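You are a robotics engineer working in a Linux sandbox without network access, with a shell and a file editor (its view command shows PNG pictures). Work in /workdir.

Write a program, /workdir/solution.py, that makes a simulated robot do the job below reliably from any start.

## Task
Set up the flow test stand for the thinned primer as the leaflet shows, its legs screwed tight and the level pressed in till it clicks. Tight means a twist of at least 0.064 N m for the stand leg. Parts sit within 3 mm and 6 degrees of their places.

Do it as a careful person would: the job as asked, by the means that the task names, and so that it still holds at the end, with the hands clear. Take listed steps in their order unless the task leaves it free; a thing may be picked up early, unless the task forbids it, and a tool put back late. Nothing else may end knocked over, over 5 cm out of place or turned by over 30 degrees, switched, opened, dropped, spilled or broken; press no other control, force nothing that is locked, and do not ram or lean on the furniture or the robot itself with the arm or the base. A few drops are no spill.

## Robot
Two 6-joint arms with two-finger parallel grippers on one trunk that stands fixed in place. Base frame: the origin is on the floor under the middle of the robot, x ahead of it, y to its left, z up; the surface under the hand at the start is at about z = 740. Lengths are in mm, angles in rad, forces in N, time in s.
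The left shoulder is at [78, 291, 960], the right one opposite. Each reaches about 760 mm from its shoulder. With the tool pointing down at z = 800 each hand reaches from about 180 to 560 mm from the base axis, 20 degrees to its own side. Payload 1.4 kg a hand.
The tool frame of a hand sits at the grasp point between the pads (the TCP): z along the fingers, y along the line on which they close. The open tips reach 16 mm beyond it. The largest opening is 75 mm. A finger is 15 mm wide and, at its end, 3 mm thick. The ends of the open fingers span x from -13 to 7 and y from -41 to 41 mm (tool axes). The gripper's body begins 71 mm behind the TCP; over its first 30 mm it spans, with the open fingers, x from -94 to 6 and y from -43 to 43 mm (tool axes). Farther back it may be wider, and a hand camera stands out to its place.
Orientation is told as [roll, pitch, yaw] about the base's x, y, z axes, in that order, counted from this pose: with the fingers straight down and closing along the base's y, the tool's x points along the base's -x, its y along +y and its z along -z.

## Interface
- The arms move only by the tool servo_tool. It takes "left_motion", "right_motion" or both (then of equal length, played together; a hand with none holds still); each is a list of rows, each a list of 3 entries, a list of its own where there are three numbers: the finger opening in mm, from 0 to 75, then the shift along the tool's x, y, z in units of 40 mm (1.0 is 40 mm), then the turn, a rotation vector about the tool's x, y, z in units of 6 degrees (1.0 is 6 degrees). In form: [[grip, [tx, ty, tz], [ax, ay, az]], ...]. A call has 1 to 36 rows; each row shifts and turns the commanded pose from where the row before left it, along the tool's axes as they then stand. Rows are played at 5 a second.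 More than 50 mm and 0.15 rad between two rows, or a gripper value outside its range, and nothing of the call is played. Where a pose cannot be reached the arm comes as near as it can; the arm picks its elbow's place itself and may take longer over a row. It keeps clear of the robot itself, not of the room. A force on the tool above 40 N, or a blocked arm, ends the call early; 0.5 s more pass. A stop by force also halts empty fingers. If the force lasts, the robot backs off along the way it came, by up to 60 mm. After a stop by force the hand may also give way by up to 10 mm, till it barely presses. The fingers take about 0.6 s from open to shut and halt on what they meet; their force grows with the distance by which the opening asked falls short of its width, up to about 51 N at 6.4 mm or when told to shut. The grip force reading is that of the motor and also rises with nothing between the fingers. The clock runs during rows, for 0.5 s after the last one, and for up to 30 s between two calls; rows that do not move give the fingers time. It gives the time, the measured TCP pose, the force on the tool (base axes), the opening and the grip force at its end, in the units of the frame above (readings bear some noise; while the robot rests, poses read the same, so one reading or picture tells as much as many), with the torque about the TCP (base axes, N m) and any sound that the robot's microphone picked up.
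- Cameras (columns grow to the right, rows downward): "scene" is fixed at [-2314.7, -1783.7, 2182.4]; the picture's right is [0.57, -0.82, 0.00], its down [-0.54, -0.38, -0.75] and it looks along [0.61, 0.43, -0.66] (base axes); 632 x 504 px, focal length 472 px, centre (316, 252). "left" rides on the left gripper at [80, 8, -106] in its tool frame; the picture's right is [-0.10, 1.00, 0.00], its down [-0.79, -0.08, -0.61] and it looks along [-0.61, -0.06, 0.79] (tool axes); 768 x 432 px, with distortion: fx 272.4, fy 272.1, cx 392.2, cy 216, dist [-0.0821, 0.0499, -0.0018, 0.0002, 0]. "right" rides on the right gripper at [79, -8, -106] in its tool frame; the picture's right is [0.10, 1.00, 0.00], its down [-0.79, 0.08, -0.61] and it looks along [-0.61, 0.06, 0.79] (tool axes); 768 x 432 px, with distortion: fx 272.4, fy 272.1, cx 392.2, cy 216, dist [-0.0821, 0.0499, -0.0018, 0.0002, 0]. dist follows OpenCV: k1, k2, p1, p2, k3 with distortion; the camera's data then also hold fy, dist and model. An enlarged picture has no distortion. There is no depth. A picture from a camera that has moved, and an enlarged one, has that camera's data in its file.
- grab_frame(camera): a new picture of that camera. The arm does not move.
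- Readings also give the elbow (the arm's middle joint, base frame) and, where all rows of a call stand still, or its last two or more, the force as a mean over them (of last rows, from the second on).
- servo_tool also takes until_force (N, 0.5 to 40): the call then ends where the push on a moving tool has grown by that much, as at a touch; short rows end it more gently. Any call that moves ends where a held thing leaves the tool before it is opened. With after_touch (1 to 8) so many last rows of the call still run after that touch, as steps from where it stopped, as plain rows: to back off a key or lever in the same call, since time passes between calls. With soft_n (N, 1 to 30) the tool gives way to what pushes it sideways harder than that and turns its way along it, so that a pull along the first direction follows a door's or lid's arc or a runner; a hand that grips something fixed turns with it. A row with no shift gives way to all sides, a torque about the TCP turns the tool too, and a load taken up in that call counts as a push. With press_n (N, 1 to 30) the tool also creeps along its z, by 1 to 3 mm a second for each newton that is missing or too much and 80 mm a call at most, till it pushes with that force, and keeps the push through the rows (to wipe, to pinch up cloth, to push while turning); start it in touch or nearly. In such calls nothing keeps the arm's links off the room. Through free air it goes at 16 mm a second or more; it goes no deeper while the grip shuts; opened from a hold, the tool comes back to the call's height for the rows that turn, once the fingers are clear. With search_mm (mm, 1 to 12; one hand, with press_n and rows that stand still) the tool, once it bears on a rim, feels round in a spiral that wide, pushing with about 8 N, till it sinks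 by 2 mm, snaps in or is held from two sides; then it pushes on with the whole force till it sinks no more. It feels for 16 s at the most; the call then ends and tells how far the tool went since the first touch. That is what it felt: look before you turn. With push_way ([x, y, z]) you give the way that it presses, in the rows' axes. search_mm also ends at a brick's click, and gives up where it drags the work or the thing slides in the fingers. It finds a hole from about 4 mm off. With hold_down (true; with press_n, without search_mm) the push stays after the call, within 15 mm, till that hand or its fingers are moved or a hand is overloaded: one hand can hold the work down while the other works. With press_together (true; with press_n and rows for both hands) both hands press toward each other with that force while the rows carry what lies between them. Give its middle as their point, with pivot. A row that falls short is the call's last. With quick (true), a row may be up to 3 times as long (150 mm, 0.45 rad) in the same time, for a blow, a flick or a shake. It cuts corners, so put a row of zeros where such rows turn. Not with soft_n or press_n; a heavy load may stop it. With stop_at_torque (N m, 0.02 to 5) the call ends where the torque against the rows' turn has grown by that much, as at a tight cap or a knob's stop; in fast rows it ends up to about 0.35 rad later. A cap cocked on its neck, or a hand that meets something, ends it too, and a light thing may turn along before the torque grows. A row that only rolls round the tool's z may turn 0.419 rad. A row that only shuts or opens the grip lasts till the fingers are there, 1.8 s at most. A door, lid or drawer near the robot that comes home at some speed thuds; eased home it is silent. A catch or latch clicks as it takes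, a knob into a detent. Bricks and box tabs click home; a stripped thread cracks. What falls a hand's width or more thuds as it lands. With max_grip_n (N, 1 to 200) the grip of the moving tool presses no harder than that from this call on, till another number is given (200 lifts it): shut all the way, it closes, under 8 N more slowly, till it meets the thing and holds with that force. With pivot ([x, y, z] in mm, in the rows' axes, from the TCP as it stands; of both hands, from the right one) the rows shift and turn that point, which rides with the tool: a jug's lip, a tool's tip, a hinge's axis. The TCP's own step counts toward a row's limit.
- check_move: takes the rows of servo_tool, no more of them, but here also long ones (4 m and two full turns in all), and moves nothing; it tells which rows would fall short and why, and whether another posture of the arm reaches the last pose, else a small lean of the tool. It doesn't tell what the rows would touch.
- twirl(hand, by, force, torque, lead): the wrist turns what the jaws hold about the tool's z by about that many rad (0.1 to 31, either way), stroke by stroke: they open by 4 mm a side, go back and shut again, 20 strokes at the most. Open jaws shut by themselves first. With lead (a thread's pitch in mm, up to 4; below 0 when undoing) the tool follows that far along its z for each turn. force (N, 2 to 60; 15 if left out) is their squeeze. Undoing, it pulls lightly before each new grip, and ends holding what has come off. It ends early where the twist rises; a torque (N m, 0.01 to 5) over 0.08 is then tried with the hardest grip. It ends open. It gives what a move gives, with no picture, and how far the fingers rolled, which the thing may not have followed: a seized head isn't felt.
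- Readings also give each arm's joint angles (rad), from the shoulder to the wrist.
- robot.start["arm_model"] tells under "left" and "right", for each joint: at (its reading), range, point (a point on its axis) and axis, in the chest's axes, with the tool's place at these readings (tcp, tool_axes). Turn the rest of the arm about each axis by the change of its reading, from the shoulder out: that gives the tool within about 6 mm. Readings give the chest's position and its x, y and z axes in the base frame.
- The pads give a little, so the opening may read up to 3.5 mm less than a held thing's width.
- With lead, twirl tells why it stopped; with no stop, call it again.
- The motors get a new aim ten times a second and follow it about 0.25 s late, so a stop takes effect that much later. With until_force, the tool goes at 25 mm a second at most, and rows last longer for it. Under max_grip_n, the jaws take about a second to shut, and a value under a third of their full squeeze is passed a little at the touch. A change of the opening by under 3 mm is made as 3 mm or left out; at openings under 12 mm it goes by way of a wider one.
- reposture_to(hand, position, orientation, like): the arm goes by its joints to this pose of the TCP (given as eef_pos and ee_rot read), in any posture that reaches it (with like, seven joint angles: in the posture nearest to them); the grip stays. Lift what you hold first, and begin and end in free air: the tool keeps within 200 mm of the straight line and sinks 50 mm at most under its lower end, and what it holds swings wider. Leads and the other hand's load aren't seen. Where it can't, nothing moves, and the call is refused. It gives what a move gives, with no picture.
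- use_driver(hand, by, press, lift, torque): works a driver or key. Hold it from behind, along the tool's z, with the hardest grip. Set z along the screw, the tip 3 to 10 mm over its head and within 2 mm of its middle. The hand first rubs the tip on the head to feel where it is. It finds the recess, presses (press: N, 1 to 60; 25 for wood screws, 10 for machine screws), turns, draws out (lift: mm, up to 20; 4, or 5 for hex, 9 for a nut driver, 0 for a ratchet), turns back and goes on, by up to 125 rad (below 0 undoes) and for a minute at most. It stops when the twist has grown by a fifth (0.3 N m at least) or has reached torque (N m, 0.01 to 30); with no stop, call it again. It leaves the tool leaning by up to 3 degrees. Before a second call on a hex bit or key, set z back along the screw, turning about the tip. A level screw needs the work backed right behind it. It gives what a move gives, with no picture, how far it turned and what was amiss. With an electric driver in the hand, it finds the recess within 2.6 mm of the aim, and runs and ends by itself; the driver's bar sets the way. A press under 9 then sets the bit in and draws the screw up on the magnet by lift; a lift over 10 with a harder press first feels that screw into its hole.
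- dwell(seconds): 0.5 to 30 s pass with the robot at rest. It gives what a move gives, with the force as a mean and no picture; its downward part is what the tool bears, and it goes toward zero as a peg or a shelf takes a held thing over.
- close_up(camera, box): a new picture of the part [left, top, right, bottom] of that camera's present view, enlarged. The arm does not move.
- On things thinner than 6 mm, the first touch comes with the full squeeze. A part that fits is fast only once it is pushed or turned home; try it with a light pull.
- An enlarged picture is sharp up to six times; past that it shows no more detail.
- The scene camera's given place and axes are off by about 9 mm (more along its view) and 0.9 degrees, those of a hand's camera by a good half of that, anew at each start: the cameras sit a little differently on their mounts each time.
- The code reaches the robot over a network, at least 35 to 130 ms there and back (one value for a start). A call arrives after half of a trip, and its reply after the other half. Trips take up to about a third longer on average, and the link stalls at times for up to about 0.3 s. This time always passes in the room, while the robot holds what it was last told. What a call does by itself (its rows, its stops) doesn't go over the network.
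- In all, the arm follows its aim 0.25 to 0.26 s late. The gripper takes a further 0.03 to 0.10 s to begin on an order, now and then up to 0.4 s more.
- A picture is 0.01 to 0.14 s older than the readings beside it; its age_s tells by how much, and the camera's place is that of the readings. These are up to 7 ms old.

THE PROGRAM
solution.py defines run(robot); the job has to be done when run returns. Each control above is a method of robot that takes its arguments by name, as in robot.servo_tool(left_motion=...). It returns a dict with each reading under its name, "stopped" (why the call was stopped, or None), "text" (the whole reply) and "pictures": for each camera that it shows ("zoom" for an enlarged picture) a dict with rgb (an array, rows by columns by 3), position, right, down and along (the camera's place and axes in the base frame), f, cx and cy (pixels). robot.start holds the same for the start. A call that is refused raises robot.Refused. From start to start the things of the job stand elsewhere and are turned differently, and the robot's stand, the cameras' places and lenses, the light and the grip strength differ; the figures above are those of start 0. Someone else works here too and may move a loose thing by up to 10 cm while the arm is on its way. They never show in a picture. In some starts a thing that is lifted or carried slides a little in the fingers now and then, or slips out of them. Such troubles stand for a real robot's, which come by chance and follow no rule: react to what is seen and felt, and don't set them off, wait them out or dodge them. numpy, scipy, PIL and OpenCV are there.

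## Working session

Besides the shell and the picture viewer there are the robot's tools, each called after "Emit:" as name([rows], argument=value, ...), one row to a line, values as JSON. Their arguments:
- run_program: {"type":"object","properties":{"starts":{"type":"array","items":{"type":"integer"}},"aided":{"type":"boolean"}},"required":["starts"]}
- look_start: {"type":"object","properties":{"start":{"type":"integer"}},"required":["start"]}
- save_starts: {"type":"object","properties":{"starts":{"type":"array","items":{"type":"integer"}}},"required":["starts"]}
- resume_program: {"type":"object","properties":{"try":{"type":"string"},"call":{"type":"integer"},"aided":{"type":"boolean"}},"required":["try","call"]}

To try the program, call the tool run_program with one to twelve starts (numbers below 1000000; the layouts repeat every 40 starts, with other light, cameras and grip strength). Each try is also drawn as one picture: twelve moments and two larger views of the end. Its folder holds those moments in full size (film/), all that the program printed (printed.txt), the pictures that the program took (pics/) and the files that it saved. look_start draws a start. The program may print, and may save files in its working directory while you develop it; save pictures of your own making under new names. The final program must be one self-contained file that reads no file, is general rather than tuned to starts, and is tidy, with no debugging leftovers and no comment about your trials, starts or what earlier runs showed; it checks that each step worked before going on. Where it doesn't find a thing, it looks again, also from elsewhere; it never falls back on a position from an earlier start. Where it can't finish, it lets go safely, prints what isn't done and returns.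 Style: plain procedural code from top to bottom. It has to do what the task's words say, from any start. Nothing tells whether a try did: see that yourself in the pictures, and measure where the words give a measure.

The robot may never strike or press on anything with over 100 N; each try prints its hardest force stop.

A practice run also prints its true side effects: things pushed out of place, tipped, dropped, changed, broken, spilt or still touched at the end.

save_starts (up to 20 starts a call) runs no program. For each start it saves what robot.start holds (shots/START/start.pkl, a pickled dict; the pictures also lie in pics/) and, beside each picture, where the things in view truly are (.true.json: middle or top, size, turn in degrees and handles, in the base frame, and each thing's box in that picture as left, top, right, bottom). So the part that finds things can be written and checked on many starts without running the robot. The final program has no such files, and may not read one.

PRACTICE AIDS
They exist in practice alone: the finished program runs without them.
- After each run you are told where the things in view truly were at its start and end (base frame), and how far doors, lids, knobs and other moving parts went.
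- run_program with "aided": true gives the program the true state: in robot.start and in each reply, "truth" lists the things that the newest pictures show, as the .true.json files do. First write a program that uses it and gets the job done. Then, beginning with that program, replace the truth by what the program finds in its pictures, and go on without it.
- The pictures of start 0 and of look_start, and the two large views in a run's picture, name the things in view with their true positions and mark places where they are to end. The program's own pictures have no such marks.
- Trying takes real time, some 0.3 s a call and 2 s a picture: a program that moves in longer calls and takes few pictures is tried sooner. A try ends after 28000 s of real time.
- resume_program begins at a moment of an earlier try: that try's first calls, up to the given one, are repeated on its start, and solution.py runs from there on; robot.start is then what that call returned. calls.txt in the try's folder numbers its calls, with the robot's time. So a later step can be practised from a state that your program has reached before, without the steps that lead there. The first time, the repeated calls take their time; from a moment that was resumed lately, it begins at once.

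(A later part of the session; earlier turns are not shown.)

View /workdir/v/a.png

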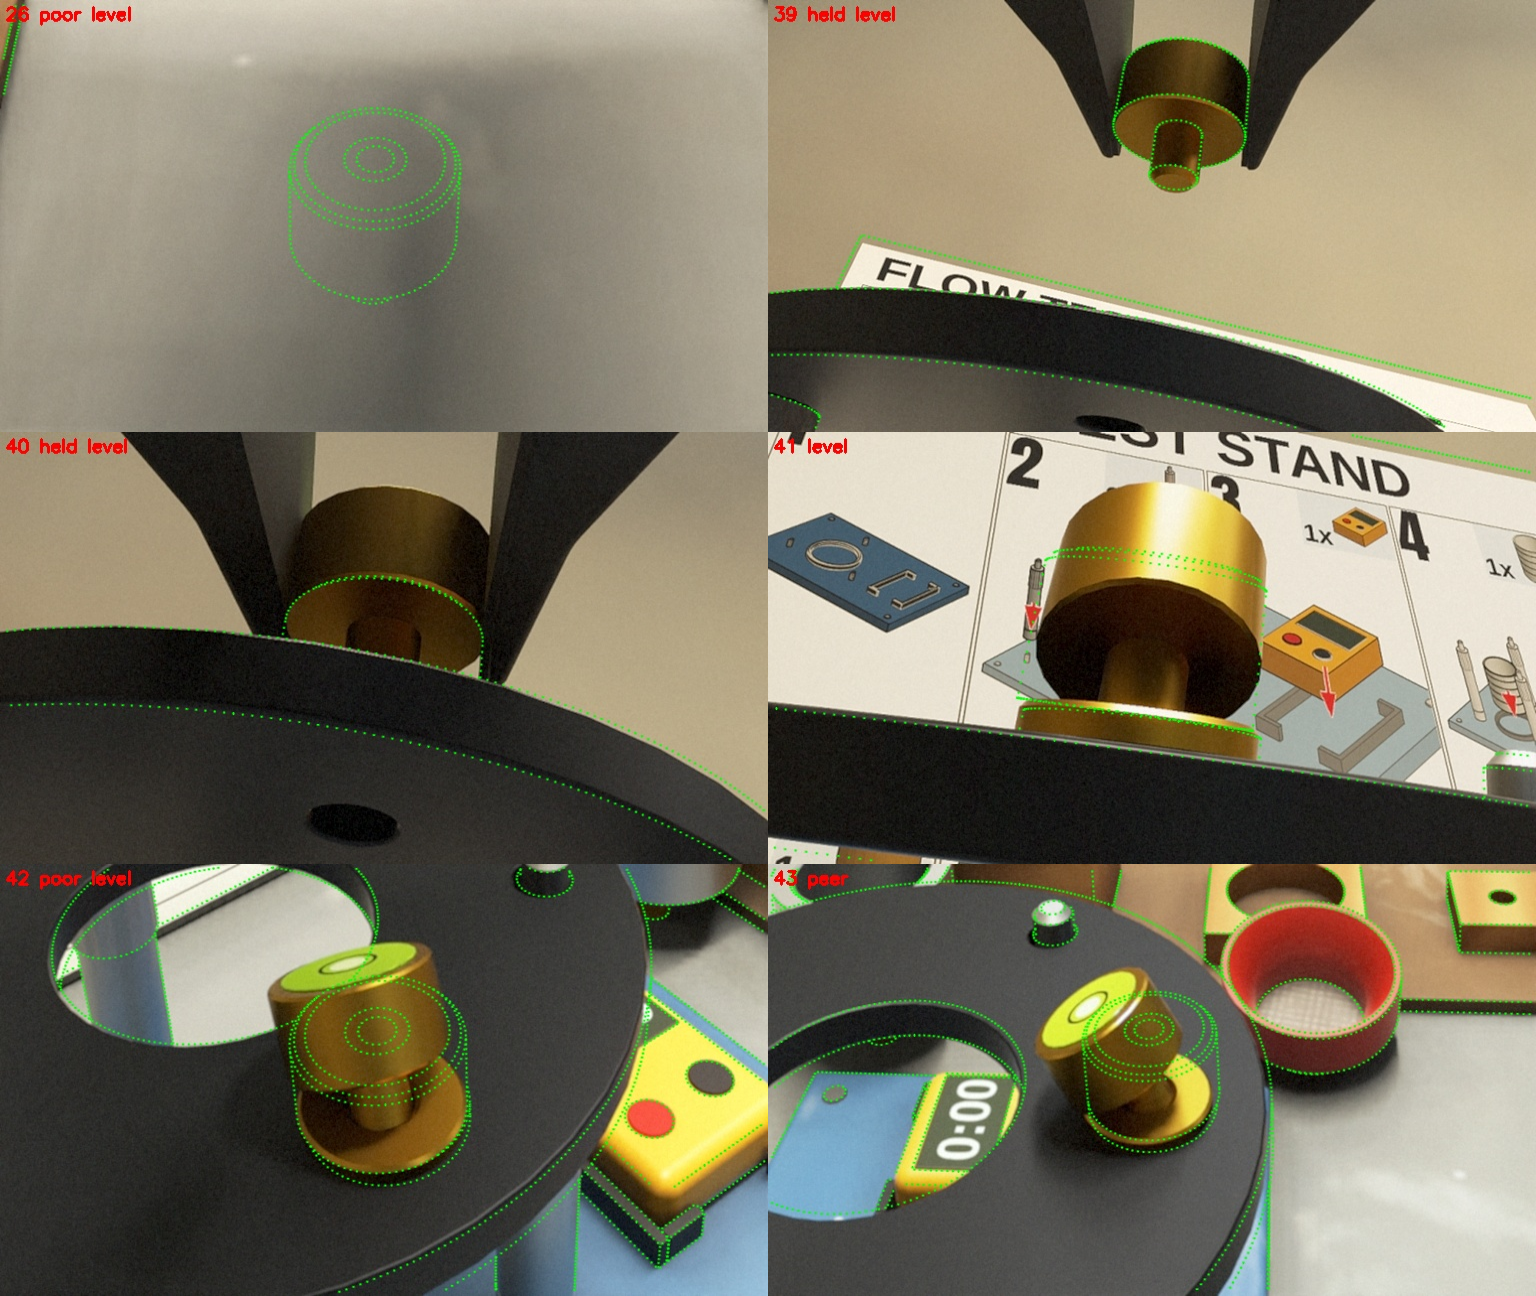

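```bash
cd /workdir; ls; wc src/*; cat src/10_geometry.py src/20_drawings.py
```

```text
arm0.pkl
arm1.pkl
armfit0.py
armfit1.py
ba.pkl
ba0.py
ba1.py
ba2.pkl
ba2.py
base.py
build.py
cal0.py
chk.py
cr.py
cr2.py
ed.py
edge.py
fing.py
fing2.py
fview.py
g1.py
g2.py
gal.py
gal2.py
geo.pkl
geo.py
geo2.py
geo3.py
hull.py
kin.py
lf.py
lg
lib.py
lib0.py
ls_.py
lt.py
mont.py
obs.pkl
off.py
ov.py
pics
pl.py
pn.py
prof.py
prof2.py
rect.py
rect2.py
rf.py
runs
sheet.py
shots
showlog.py
solids.py
solution.py
sp.py
src
src_v41
start0
stiff.py
stiff2.py
t_a.py
t_b.py
t_chk.py
t_common.py
t_creep.py
t_grip.py
t_land.py
t_leg.py
t_leg2.py
t_round.py
t_scr.py
t_seek.py
t_survey.py
tk.py
tmp_a.py
top.py
tr.sh
unw.py
v
why.py
  235  1506 10036 src/10_geometry.py
   74   725  4496 src/20_drawings.py
  170  1020  7061 src/30_arms.py
  124   714  5673 src/40_driving.py
  187  1181  9225 src/50_seeing.py
  244  1768 12568 src/55_planning.py
   47   406  2850 src/58_parts.py
  213  1523 11853 src/60_finding.py
  306  1632 12856 src/70_handling.py
  131   835  6311 src/72_looking.py
  207   991  7966 src/80_job.py
 1938 12301 90895 total
"""Sets up the flow test stand as its leaflet shows.

The hand cameras find everything by fitting drawings of the parts to the edges
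in their pictures. The same fits show where the hands truly are, so each look
also corrects the arms' readings. Lengths are in mm, angles in rad. Poses are
4 x 4 frames in the bench frame: its origin lies on the bench top under the
beaker's seat, with x away from the robot, y to the left and z up.
"""
from contextlib import suppress
from itertools import chain, islice, product

import cv2
import numpy as np
from numpy.linalg import inv, norm
from scipy.spatial import ConvexHull
from scipy.spatial.transform import Rotation

X, Y, Z = np.eye(3)
HANDS = ("left", "right")
DICE = np.random.default_rng(0)


# ---------------------------------------------------------------- frames

def shift(x=0.0, y=0.0, z=0.0):
    place = np.stack(np.broadcast_arrays(x, y, z), -1)
    T = np.tile(np.eye(4), place.shape[:-1] + (1, 1))
    T[..., :3, 3] = place
    return T


def spin(axis, angle):
    """Frames turned about the x (0), y (1) or z (2) axis."""
    T = np.tile(np.eye(4), np.shape(angle) + (1, 1))
    i, j = (axis + 1) % 3, (axis + 2) % 3
    T[..., i, i] = T[..., j, j] = np.cos(angle)
    T[..., j, i] = np.sin(angle)
    T[..., i, j] = -np.sin(angle)
    return T


def motion(step, about=np.zeros(3)):
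    """The frame that turns by the vector step[3:] about a point and shifts by step[:3]."""
    T = np.eye(4)
    T[:3, :3] = cv2.Rodrigues(np.array(step[3:], float))[0]
    T[:3, 3] = about + step[:3] - T[:3, :3] @ about
    return T


def step_between(A, B):
    """The shift and turn that take frame A to frame B."""
    turn = Rotation.from_matrix(B[:3, :3] @ A[:3, :3].T).as_rotvec()
    return np.r_[B[:3, 3] - A[:3, 3], turn]


def carry(T, points):
    return np.atleast_2d(points) @ np.swapaxes(T[..., :3, :3], -1, -2) + T[..., None, :3, 3]


def spread(place, turn):
    """Covariance of a step, from its deviations in mm and rad."""
    return np.diag(np.r_[np.ones(3) * place, np.ones(3) * turn] ** 2 + 1e-12)


def tilt(T):
    return np.arccos(np.clip(T[..., 2, 2], -1, 1))


# ---------------------------------------------------------------- solids

def turned(profile, x=0.0, y=0.0, drawn=True):
    """A solid of revolution from its (radius, height) profile."""
    profile = np.array(profile, float)
    r = profile[:, 0].max()
    return dict(profile=profile, at=np.array([x, y, 0.0]), drawn=drawn,
                low=np.array([x - r, y - r, profile[:, 1].min()]),
                high=np.array([x + r, y + r, profile[:, 1].max()]))


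def disc(r, z, x=0.0, y=0.0):
    return turned([(r, z), (0, z)], x, y)


def rod(r, z0, z1, x=0.0, y=0.0):
    return turned([(0, z0), (r, z0), (r, z1), (0, z1)], x, y, drawn=False)


def hull(corners, lines=(), bore=0.0):
    """A convex solid, drawn by the given lines, with a round hole through its middle."""
    corners = np.array(corners, float)
    planes = np.unique(ConvexHull(corners).equations.round(6), axis=0)
    return dict(corners=corners, planes=planes, lines=np.array(lines, float), bore=bore,
                drawn=len(lines) > 0, low=corners.min(0), high=corners.max(0))


def block(x0, x1, y0, y1, z0, z1, drawn=True, bore=0.0):
    corners = np.array([(x, y, z) for x in (x0, x1) for y in (y0, y1) for z in (z0, z1)])
    lines = [corners[[i, i | bit]] for i in range(8) for bit in (1, 2, 4) if not i & bit]
    if z1 - z0 < 0.5:
        lines = [line for line in lines if line[:, 2].min() == z1]
    return hull(corners, lines if drawn else (), bore)


def along(a, b, pace):
    """Points and directions along a line."""
    length = norm(b - a)
    n = max(1, round(length / pace))
    return np.c_[a + np.outer((np.arange(n) + 0.5) / n, b - a), np.tile((b - a) / length, (n, 1))]


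def outline(solid, eye, pace):
    """Points and directions along a solid's edges and its contour for that eye."""
    if "planes" in solid:
        return [along(a, b, pace) for a, b in solid["lines"]]
    at, profile = solid["at"], solid["profile"]
    e = eye - at
    curves = []
    for r, z in np.unique(profile[profile[:, 0] > 0], axis=0):
        a = np.linspace(0, 2 * np.pi, max(8, round(2 * np.pi * r / pace)), endpoint=False)
        c, s = np.cos(a), np.sin(a)
        curves.append(np.stack([at[0] + r * c, at[1] + r * s, z + 0 * a, -s, c, 0 * a], 1))
    for (r0, z0), (r1, z1) in zip(profile, profile[1:]):
        if z1 - z0 > 2:
            c = (r0 + (r1 - r0) / (z1 - z0) * (e[2] - z0)) / (np.hypot(e[0], e[1]) + 1e-9)
            for side in (1, -1) if abs(c) < 1 else ():
                a = np.arctan2(e[1], e[0]) + side * np.arccos(c)
                out = np.array([np.cos(a), np.sin(a), 0])
                curves.append(along(at + r0 * out + z0 * Z, at + r1 * out + z1 * Z, pace))
    return curves


def hides(solid, eye, points):
    """Which of the points the solid hides from the eye."""
    ray = eye - points
    near = 0.3 / norm(ray, axis=1)
    with np.errstate(all="ignore"):
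        if "planes" in solid:
            planes = solid["planes"]
            slope = ray @ planes[:, :3].T + 1e-12
            t = -(points @ planes[:, :3].T + planes[:, 3] + 0.03) / slope
            t0 = np.maximum(np.where(slope < 0, t, 0).max(1), 0.1 * near)
            t1 = np.minimum(np.where(slope > 0, t, 1).min(1), 1)
            middle = (solid["low"] + solid["high"]) / 2
            wide = [norm((points - middle + ray * t[:, None])[:, :2], axis=1) for t in (t0, t1)]
            return (t0 < t1) & (np.maximum(*wide) > solid["bore"] + 0.05)
        p = points - solid["at"]
        hit = np.zeros(len(p), bool)
        for (r0, z0), (r1, z1) in zip(solid["profile"], solid["profile"][1:]):
            if z0 == z1:
                t = (z0 - p[:, 2]) / ray[:, 2]
                r = np.hypot(p[:, 0] + t * ray[:, 0], p[:, 1] + t * ray[:, 1])
                hit |= (t > near) & (t < 1) & ((r - r0) * (r - r1) < 0)
                continue
            k = (r1 - r0) / (z1 - z0)
            r, rise = r0 + k * (p[:, 2] - z0), k * ray[:, 2]
            a = ray[:, 0] ** 2 + ray[:, 1] ** 2 - rise ** 2
            b = p[:, 0] * ray[:, 0] + p[:, 1] * ray[:, 1] - r * rise
            root = np.sqrt(b * b - a * (p[:, 0] ** 2 + p[:, 1] ** 2 - r * r))
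            for t in ((root - b) / a, (-root - b) / a):
                z = p[:, 2] + t * ray[:, 2]
                hit |= (t > near) & (t < 1) & ((z - z0) * (z - z1) < 0)
        return hit


def distance(solid, points):
    """How far the points lie outside the solid; negative within."""
    if "planes" in solid:
        outside = (points @ solid["planes"][:, :3].T + solid["planes"][:, 3]).max(1)
        if solid["bore"]:
            middle = (solid["low"] + solid["high"]) / 2
            outside = np.maximum(outside, solid["bore"] - norm((points - middle)[:, :2], axis=1))
        return outside
    r, z = norm((points - solid["at"])[:, :2], axis=1), points[:, 2]
    least, within = np.full(len(r), np.inf), np.zeros(len(r), bool)
    for (r0, z0), (r1, z1) in zip(solid["profile"], solid["profile"][1:]):
        dr, dz = r1 - r0, z1 - z0
        t = np.clip(((r - r0) * dr + (z - z0) * dz) / (dr * dr + dz * dz), 0, 1)
        least = np.minimum(least, np.hypot(r - r0 - t * dr, z - z0 - t * dz))
        if dz:
            within ^= ((z0 > z) != (z1 > z)) & (r0 + dr * (z - z0) / dz > r)
    return np.where(within, -least, least)


def skin(solids, pace):
    """Points spread over the solids' surfaces."""
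    points = []
    for solid in solids:
        if "planes" in solid:
            for a, b, c in solid["corners"][ConvexHull(solid["corners"]).simplices]:
                n = int(max(norm(b - a), norm(c - a), norm(c - b)) / pace * 2) + 1
                points += [a + (b - a) * i / n + (c - a) * j / n
                           for i in range(n + 1) for j in range(n + 1 - i)]
            continue
        for a, b in zip(solid["profile"], solid["profile"][1:]):
            for r, z in np.linspace(a, b, int(norm(b - a) / pace) + 2):
                turn = np.linspace(0, 2 * np.pi, int(2 * np.pi * r / pace) + 1, endpoint=False)
                points += list(solid["at"] + np.c_[r * np.cos(turn), r * np.sin(turn), z + 0 * turn])
    points = np.array(points)
    points = points[np.argsort(-norm(points - points.mean(0), axis=1))]
    kept = points[np.unique(np.floor(points / pace), axis=0, return_index=True)[1]]
    return np.vstack([kept, points[ConvexHull(points).vertices]])


def hidden(things, eye, points):
    """Which of the points any of the things hides from the eye."""
    gone = np.zeros(len(points), bool)
    ray = points - eye
    ray /= norm(ray, axis=1)[:, None]
    for thing in things:
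        back = inv(thing["T"])
        own_eye, own_points, own_ray = carry(back, eye)[0], carry(back, points), ray @ back[:3, :3].T
        for solid in thing["solids"]:
            middle, size = (solid["low"] + solid["high"]) / 2 - own_eye, solid["high"] - solid["low"]
            near = np.flatnonzero((middle @ middle - (own_ray @ middle) ** 2 < size @ size / 4) & ~gone)
            if len(near):
                gone[near] = hides(solid, own_eye, own_points[near])
    return gone


def clearance(T, points, things, enough):
    """For each frame, how far the points that ride on it keep from the things."""
    least = np.full(len(T), float(enough))
    middle = (points.min(0) + points.max(0)) / 2
    size = norm(points - middle, axis=1).max()
    for thing in things:
        own = inv(thing["T"]) @ T
        centres = carry(own, middle)[:, 0]
        for solid in thing["solids"]:
            low, high = solid["low"], solid["high"]
            rows = np.flatnonzero(norm(centres - np.clip(centres, low, high), axis=1) < size + least)
            if len(rows):
                moved = carry(own[rows], points)
                near = np.nonzero(((moved > low - enough) & (moved < high + enough)).all(2))
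                np.minimum.at(least, rows[near[0]], distance(solid, moved[near]))
    return least


# ---------------------------------------------------------------- drawings of the bench and the parts

PLATE_TOP, TRAY_TOP = 12.0, 6.0
STUDS = [(54.0, 0.0), (-22.82, 48.94), (-22.82, -48.94)]
SOCKET = (-48.0, 0.0)
BRACKETS = (5.1, -105.1)
LEG_PEGS, RING_PEG = [(-150, 140), (-150, 190), (-150, 240)], (10, 190)


def board(x0, x1, y0, y1, low, top, screw_inset, screw_top):
    """A board that is screwed to the bench at its corners."""
    return [block(x0, x1, y0, y1, low, top)] + [
        disc(3.3, screw_top, x, y)
        for x in (x0 + screw_inset[0], x1 - screw_inset[0])
        for y in (y0 + screw_inset[1], y1 - screw_inset[1])]


def holder(x, half, top, bore):
    return [block(x - half, x + half, -240 - half, -240 + half, TRAY_TOP, top, bore=bore),
            disc(bore, top, x, -240), disc(bore, TRAY_TOP, x, -240)]


BASE_PLATE = (
    board(-64.6, 79.5, -144.5, 79.5, 1.5, 11.1, (10.55, 11.5), 13.15)
    + [turned([(31.8, 12), (31.8, 19), (29, 19), (27, 17.15), (27, 12)])]
    + [turned([(3, 12), (3, 22.7), (2, 24.2), (0, 24.2)], x, y) for x, y in STUDS]
    + [block(-28.73, 39.02, y, y + 2.7, 12, 19.9) for y in (-131.02, -81.98)]
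    + [block(x, x + 2.7, y, y + 11, 12, 19.9) for x in (-28.73, 36.32) for y in (-128.32, -92.98)])
LEG_TRAY = board(-185, 80, 110, 270, 1, 5.9, (8, 8), 7.15)
HOLDER_STRIP = (board(-185, 80, -285, -195, 1, 5.9, (8, 8), 7.15)
                + holder(30, 32.7, 58, 25.7) + holder(-70, 29, 20, 22) + holder(-150, 17.7, 18, 4.6))
GUN_TRAY = board(-190, 115, -625, -420, 1, 5.9, (8, 8), 7.15)
BENCH_TOP = (-238, 445, -420, 440)
ROOM = [block(-238, 445, -1500, 440, -60, 0, False),
        block(-900, 500, 440, 500, -60, 900, False),
        block(445, 500, -1500, 440, -60, 900, False)]
SPRAY_GUN = [block(-180, 105, -615, -432, 0, 62, False),
             block(-180, 350, -1200, -630, 0, 280, False),
             block(125, 350, -1000, -510, 0, 280, False)]
CHEST = [block(-200, 164, -420, 420, 835, 880, False), block(-200, 115, -110, 110, 300, 835, False),
         rod(70, 880, 970, 60, 300), rod(70, 880, 970, 60, -300), rod(60, 880, 1500)]
SHEET = [(-97.5, 210, 1), (-97.5, -210, 1), (36.5, -210, 266), (36.5, 210, 266)]
LEAFLET = [hull(SHEET + [(96.5, 210, 0), (96.5, -210, 0)], [(SHEET[i - 1], SHEET[i]) for i in range(4)])]

LEG = [turned([(0, 0), (8, 0), (8, 13), (8, 80.8), (9, 80.8), (9, 110), (4, 110), (4, 122.5), (2.5, 124), (0, 124)])]
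BEAKER = [turned([(0, 0), (26, 0), (26, 15), (26, 27), (26, 39), (26, 51), (26, 60), (24, 60), (24, 2), (0, 2)])]
CUP = [turned([(0, 0), (5.2, 0), (5.2, 6.5), (25, 22), (25, 50), (29, 50), (29, 66), (22.9, 66), (21.8, 65),
               (21.8, 23), (0, 9)])]
SIEVE = [turned([(0, 0), (19.9, 0), (22.2, 12), (29, 12), (29, 28), (26.9, 28), (18.4, 1.2), (0, 1.2)])]
LEVEL = [turned([(0, 0), (3.85, 0), (3.85, 8.5), (11, 8.5), (11, 19.9), (10.4, 20.6), (9, 21), (4, 21),
                 (2.4, 21), (0, 21)])]
RING = ([turned([(25.7, 0), (68, 0), (68, 8), (25.7, 8), (25.7, 0)]),
         turned([(10.8, 8), (10.8, 10.7), (4.5, 10.7), (0, 10.7)], *SOCKET)]
        + [disc(4.6, 8, x, y) for x, y in STUDS])
WATCH = [hull([(sx * (30 - a), sy * (22 - b), 8.5 + sz * (8.5 - c))
               for sx in (1, -1) for sy in (1, -1) for sz in (1, -1)
               for a, b, c in ((0, 3, 3), (3, 0, 3), (3, 3, 0))],
              [line for side in (1, -1) for out, z in ((0.8, 15.6), (0.4, 2)) for line in (
                  [(side * (30 - out), y, z) for y in (-18, 18)], [(x, side * (22 - out), z) for x in (-26, 26)])]),
         block(3.5, 24.5, -18, 18, 17, 17.4), disc(5.5, 18, -14, 10), disc(5.5, 18, -14, -10)]

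FINGER_EDGE = np.array([
    (5.95, 24.93, -54.45), (5.88, 19.88, -41.94), (5.88, 13.09, -25.98), (5.54, 7.39, -11.23),
    (5.66, 4.87, 3.02), (5.8, 2.66, 14.56), (4.93, 0.17, 15.37), (-3.1, 0, 14.99), (-8.05, 0, 11.1),
    (-17.46, 0, 0.95), (-30.97, 0.89, -14.03), (-44.06, 1.75, -29.46)])
FINGER_CUTS = [(16, -6, 2.9), (0, -19.5, 5.6), (-11, -29.5, 7.6), (-38, -58, 18.5), (-55, -96, 25.5), (-63, -96, 25.5)]
FINGER = [hull([(x, y, z) for z, back, thick in pair for x in (back, 6) for y in (0, thick)])
          for pair in zip(FINGER_CUTS, FINGER_CUTS[1:])]
FINGER_EDGES = hull(FINGER[0]["corners"], list(zip(FINGER_EDGE, FINGER_EDGE[1:])))
PALM = [block(-95, 6, -43, 43, -87, -60, False), block(-96, -44, -22, 22, -108, -87, False),
        rod(31, -200, -87, -44)]
CAMERA = [block(-20, 75, -13, 13, -128, -116, False), block(68, 106, -24, 24, -141, -103, False)]
```

```bash
cd /workdir; cat src/30_arms.py src/40_driving.py
```

```text
# ---------------------------------------------------------------- the arms, as read and as they truly stand

SHOULDERS = {"left": np.array([60.0, 300, 960]), "right": np.array([60.0, -300, 960])}
FLANGE = shift(166.3, 0, -44) @ spin(1, np.pi / 2)
JOINT_LOW = np.array([-2.5, -1.535, 0.035, -1.535, -1.535, -2.059])
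JOINT_HIGH = np.array([2.5, 2.059, 3.054, 1.535, 1.535, 2.059])
JOINT_AXES = (2, 1, 1, 1, 2, 0)
FRICTION = np.array([0.004, 0.013, 0.011, 0.008, 0.007, 0.005])
BACKLASH = np.array([0.003, 0.0007, 0.0004, 0.0003, 0.0018, 0.0007])
STIFFNESS = np.array([80e3, 80e3, 80e3, 10e3, 10e3, 10e3])
FINGERTIP = shift(4, 0, 15.4)
TOOL_DOWN = np.diag([-1.0, 1, -1, 1])

# What may be wrong in one arm's readings: joint zeros, sag, play, its base and its hand.
ARM_ERRORS = np.r_[[0.04] * 6, [0.01] * 6, [0.0012] * 6, [1.0] * 3, [0.7] * 3, [0.004] * 3]
ERRORS = np.r_[300, 300, 6, 0.002, 0.002, 0.5, ARM_ERRORS, ARM_ERRORS]

STATE = {}
ARMS = {}
THINGS = {}


def hand_pose(x, y, z, pitch, yaw):
    """A tool frame with the fingers leaning forward by pitch, toward the heading yaw."""
    return shift(x, y, z) @ spin(2, yaw) @ spin(1, -pitch) @ TOOL_DOWN


def links(hand, q):
    """The frames of the six joints and of the tool, in the robot's base frame."""
    q = np.asarray(q)
    offsets = (SHOULDERS[hand], (20, 0, 0), (264, 0, 0), (245, 0, 60), (74, 0, 0), (0, 0, 0))
    frames, T = [], np.eye(4)
    for j, (offset, axis) in enumerate(zip(offsets, JOINT_AXES)):
        T = T @ shift(*offset) @ spin(axis, q[..., j] - (np.pi / 2 if j == 1 else 0))
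        frames.append(T)
    return frames + [T @ FLANGE]


def jacobian(frames):
    """How the tool shifts and turns with each joint."""
    axes = np.array([F[:3, axis] for F, axis in zip(frames, JOINT_AXES)])
    return np.c_[np.cross(axes, frames[6][:3, 3] - np.array([F[:3, 3] for F in frames[:6]])), axes].T


def joints(hand, T):
    """The joint angles for tool frames in the base frame, and their room to the nearest limit."""
    T = T @ inv(FLANGE)
    wrist = T[..., :3, 3] - SHOULDERS[hand]
    swing = np.arctan2(wrist[..., 1], wrist[..., 0])
    M = spin(2, -swing) @ T
    dip = np.arctan2(-M[..., 2, 0], M[..., 0, 0])
    dip = (dip + np.pi / 2) % (2 * np.pi) - np.pi / 2
    out = np.hypot(wrist[..., 0], wrist[..., 1]) - 20 - 74 * np.cos(dip)
    down = -wrist[..., 2] - 74 * np.sin(dip)
    upper, fore, crank = 264, np.hypot(245, 60), np.arctan2(60, 245)
    stretch = (out ** 2 + down ** 2 - upper ** 2 - fore ** 2) / (2 * upper * fore)
    bend = np.arccos(np.clip(stretch, -1, 1))
    lift = np.arctan2(down, out) - np.arctan2(fore * np.sin(bend), upper + fore * np.cos(bend))
    q = np.stack([swing, lift + np.pi / 2, bend + crank, dip - lift - bend - crank,
                  np.arcsin(np.clip(M[..., 1, 0], -1, 1)), np.arctan2(-M[..., 1, 2], M[..., 1, 1])], -1)
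    room = np.minimum(q - JOINT_LOW, JOINT_HIGH - q).min(-1)
    return q, np.minimum(room, 2 * (0.97 - stretch))


def arm_errors(hand):
    return slice(6, 33) if hand == "left" else slice(33, 60)


def levers(hand, q):
    """How much the arm's weight loads each joint."""
    frames = links(hand, q)
    mass = frames[6][..., :3, :] @ np.array([-44, 0, -110, 1])
    return np.stack([np.cross(mass - T[..., :3, 3], -Z / 400)[..., None, :] @ T[..., :3, axis, None]
                     for T, axis in zip(frames, JOINT_AXES)], -1)[..., 0, 0, :]


def mounts(hand):
    """Where the arm's base stands in the bench frame, and the hand on its flange."""
    errors = STATE["errors"]
    own = errors[arm_errors(hand)]
    return STATE["base"] @ shift(*own[18:21]), motion(own[21:27])


def misread(hand, q, push):
    own = STATE["errors"][arm_errors(hand)]
    return own[:6] + own[6:12] * levers(hand, q) + (own[12:18] - BACKLASH) * push


def true_links(hand, q, push=0.0):
    """The frames of the joints and the tool in the bench frame, for joint angles as read."""
    base, mount = mounts(hand)
    frames = [base @ T for T in links(hand, q + misread(hand, q, push))]
    return frames[:6] + [frames[6] @ mount]


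def true_joints(hand, T):
    """The joint angles, as they will be read, that bring the tool to frames in the bench frame."""
    base, mount = mounts(hand)
    q, room = joints(hand, inv(base) @ T @ inv(mount))
    q = q - misread(hand, q, 0.0)
    return q, np.minimum(room, np.minimum(q - JOINT_LOW, JOINT_HIGH - q).min(-1))


def pushing(hand):
    """Which way each motor leans against its joint's friction."""
    return np.clip((ARMS[hand]["aim"] - ARMS[hand]["q"]) / FRICTION, -1, 1)


def tool(hand):
    """Where the tool is now: by the corrected readings and the last look from near this posture."""
    arm = ARMS[hand]
    T = true_links(hand, arm["q"], pushing(hand))[6]
    q, miss = arm["miss"]
    return motion(miss * np.exp(-4 * np.sum((arm["q"] - q) ** 2)), T[:3, 3]) @ T


def sensitivity(hand, q, push):
    """The tool's frame, and how it moves with each of the errors."""
    frames = true_links(hand, q, push)
    T, by_joint = frames[6], jacobian(frames)
    J = np.zeros((6, len(ERRORS)))
    J[:, :6] = np.eye(6)
    J[:3, 3:6] = np.cross(np.eye(3), T[:3, 3]).T
    J[:, arm_errors(hand)] = np.c_[by_joint, by_joint * levers(hand, q), by_joint * push,
                                   np.r_[STATE["base"][:3, :3], np.zeros((3, 3))], np.kron(np.eye(2), T[:3, :3])]
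    return T, J


def calibrate():
    """Fits the robot's place and the errors of its readings to all sightings of the hands."""
    for _ in range(2):
        known = np.diag(ERRORS ** -2.0)
        pull = -known @ STATE["errors"]
        for hand, q, push, seen, doubt in STATE["sightings"]:
            T, J = sensitivity(hand, q, push)
            miss, weight = step_between(T, seen), inv(doubt + spread(0.4, 0.003))
            weight /= 1 + (miss @ weight @ miss / 40 if len(STATE["sightings"]) > 8 else 0)
            known += J.T @ weight @ J
            pull += J.T @ weight @ miss
        STATE["doubt"] = inv(known)
        step = STATE["doubt"] @ pull
        STATE["errors"] += step
        STATE["base"] = motion(step[:6]) @ STATE["base"]


def tool_doubt(hand):
    """The covariance of the tool's pose as the corrected readings give it."""
    J = sensitivity(hand, ARMS[hand]["q"], pushing(hand))[1]
    return J @ STATE["doubt"] @ J.T + spread(0.8, 0.005)


def gripper(T, gap):
    """The hand with its fingers that far open, as things."""
    return [dict(solids=PALM + CAMERA, T=T)] + [
        dict(solids=FINGER, T=T @ np.diag([1, side, 1, 1]) @ shift(0, gap / 2, 0)) for side in (1, -1)]


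def forearm(hand):
    """An arm's links and its hand, as things."""
    frames = true_links(hand, ARMS[hand]["q"])
    return [dict(solids=[block(-45, 310, -42, 42, -42, 42, False)], T=frames[1]),
            dict(solids=[block(-45, 285, -40, 40, -42, 98, False)], T=frames[2]),
            dict(solids=[block(-40, 110, -38, 38, -40, 105, False)], T=frames[3])
            ] + gripper(frames[6], ARMS[hand]["gap"])


def other(hand):
    return HANDS[1 - HANDS.index(hand)]


# ---------------------------------------------------------------- driving the arms

WEIGHTS = np.array([1, 1, 0.45, 40, 40, 40])


class Trouble(Exception):
    """A step did not go as it should."""


def read(reply):
    """Takes the joint angles from a reply, refined by its reading of the tool's position."""
    STATE["reply"] = reply
    for hand, side in zip(HANDS, (1, -1)):
        q = np.delete(reply[hand + "_joint angles"], 2) - [0, 0, 0, 0, np.pi / 2, 0]
        q *= [-side, 1, 1, 1, side, -side]
        frames = links(hand, q)
        J = jacobian(frames)[:3]
        q += J.T @ np.linalg.solve(J @ J.T + 6e4 * np.eye(3), reply[hand + "_eef_pos"] - frames[6][:3, 3])
        ARMS[hand].update(q=q, gap=reply[hand + "_finger_gap"])


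def wake(robot):
    STATE.clear()
    THINGS.clear()
    STATE.update(robot=robot, errors=np.zeros(len(ERRORS)), doubt=np.diag(ERRORS ** 2), sightings=[],
                 base=shift(0, 0, -740), heard="", fast=set(), met=set(), whim=0.0, errand=[], shunned=[])
    for hand in HANDS:
        ARMS[hand] = dict(grip=75.0, miss=(np.zeros(6), np.zeros(6)), holds=None)
    read(robot.start)
    for arm in ARMS.values():
        arm["aim"] = arm["q"].copy()


def paced(hand, path, speed):
    """Joint angles along a path from where the arm stands, one set for each row, easing in and out."""
    path = np.vstack([ARMS[hand]["q"], path])
    fine = np.vstack([np.linspace(a, b, 12, endpoint=False) for a, b in zip(path, path[1:])] + [path[-1]])
    T = links(hand, fine)[6]
    turn = Rotation.from_matrix(T[1:, :3, :3] @ np.swapaxes(T[:-1, :3, :3], 1, 2)).magnitude()
    effort = np.max([norm(np.diff(T[:, :3, 3], axis=0), axis=1), 270 * turn,
                     200 * np.abs(np.diff(fine, axis=0)).max(1)], 0)
    covered = np.r_[0, np.cumsum(effort + 1e-9)]
    n = int(covered[-1] / speed) + (4 if covered[-1] > speed / 2 else 1)
    stride = np.minimum(np.minimum(np.arange(n) + 1, n - np.arange(n)), 3)
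    marks = np.cumsum(stride) / stride.sum() * covered[-1]
    return np.array([np.interp(marks, covered, column) for column in fine.T]).T


def play(hand, aims, **options):
    """Plays a list of aims (joint angles) for a hand, in the steps of 0.1 mm and 0.01 degrees that the robot takes."""
    arm = ARMS[hand]
    for first in range(0, len(aims), 36):
        rows, command = [], links(hand, arm["aim"])[6]
        for T in links(hand, aims[first:first + 36])[6]:
            step = inv(command) @ T
            way, turn = step[:3, 3].round(1), Rotation.from_matrix(step[:3, :3]).as_rotvec(degrees=True).round(2)
            rows.append([arm["grip"], (way / 40).tolist(), (turn / 6).tolist()])
            command = command @ motion(np.r_[way, np.radians(turn)])
        reply = STATE["robot"].servo_tool(**{hand + "_motion": rows}, **options)
        read(reply)
        arm["aim"] = joints(hand, command)[0]
        STATE["heard"] += reply["text"].partition("heard:")[2].partition("\n")[0]
        if reply["stopped"]:
            arm["aim"] = arm["q"].copy()
            if "left the tool" in reply["stopped"]:
                arm["holds"] = None
            raise Trouble(f"the {hand} arm was stopped: {reply['stopped']}")


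def set_grip(hand, gap, force=None):
    ARMS[hand]["grip"] = float(np.clip(gap, 0, 75))
    play(hand, [ARMS[hand]["aim"]] * 2, **({"max_grip_n": force} if force else {}))


def follow(hand, path, speed, free=True):
    """Moves through joint angles; each motor is aimed ahead by as much as friction and backlash hold it back."""
    arm = ARMS[hand]
    rows = np.vstack([arm["q"], paced(hand, path, speed)])
    lean, aims = arm["aim"] - arm["q"], []
    for i in range(1, len(rows)):
        ahead = rows[min(i + 2, len(rows) - 1)] - rows[max(i - 3, 0)]
        way = np.sign(ahead) * (np.abs(ahead) > 0.001)
        drag = FRICTION * np.minimum(0.4 + np.abs(ahead) / FRICTION / 2, 1)
        lean = np.where(way * lean < drag * way ** 2, way * drag, lean)
        aims.append(rows[i] + lean + BACKLASH * (np.clip(lean / FRICTION, -1, 1) - pushing(hand)))
    play(hand, aims + aims[-1:])
    if free:
        lean = arm["aim"] - arm["q"]
        lean += 0.2 * (np.abs(ahead) > 0.01) * (way * FRICTION - lean)
        arm["aim"] = arm["q"] + np.clip(lean, -1.6 * FRICTION, 1.6 * FRICTION)


def line(hand, *goals):
    """The joint angles that take the tool straight from pose to pose."""
    poses = [tool(hand)]
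    for goal in goals:
        start = poses[-1]
        step = step_between(start, goal)
        parts = np.linspace(0, 1, 2 + int(norm(step[:3]) / 10 + norm(step[3:]) / 0.1))[1:]
        poses += [motion(part * step, start[:3, 3]) @ start for part in parts]
    q, room = true_joints(hand, np.array(poses))
    if room[1:].min() < min(room[0], 0) - 0.02:
        raise Trouble(f"the {hand} arm does not reach that far")
    return q[1:] + ARMS[hand]["q"] - q[0]


def nudge(hand, goal, point, free=True):
    """One move toward a pose, minding most a point that rides on the tool; tells how far off the tool was."""
    here = tool(hand) @ point
    miss = WEIGHTS * step_between(here, goal @ point)
    if norm(miss) > 5:
        return follow(hand, line(hand, goal), 8.0, free)
    J = WEIGHTS[:, None] * jacobian(true_links(hand, ARMS[hand]["q"])[:6] + [here])
    follow(hand, [ARMS[hand]["q"] + np.linalg.solve(J.T @ J + 2500 * np.eye(6), J.T @ miss)], 8.0, free)


def glide(hand, goal, within=1.5, point=np.eye(4), rounds=8):
    """Brings the tool straight to a pose in free air."""
    for _ in range(rounds):
        if norm(WEIGHTS * step_between(tool(hand) @ point, goal @ point)) < within:
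            break
        nudge(hand, goal, point)
```

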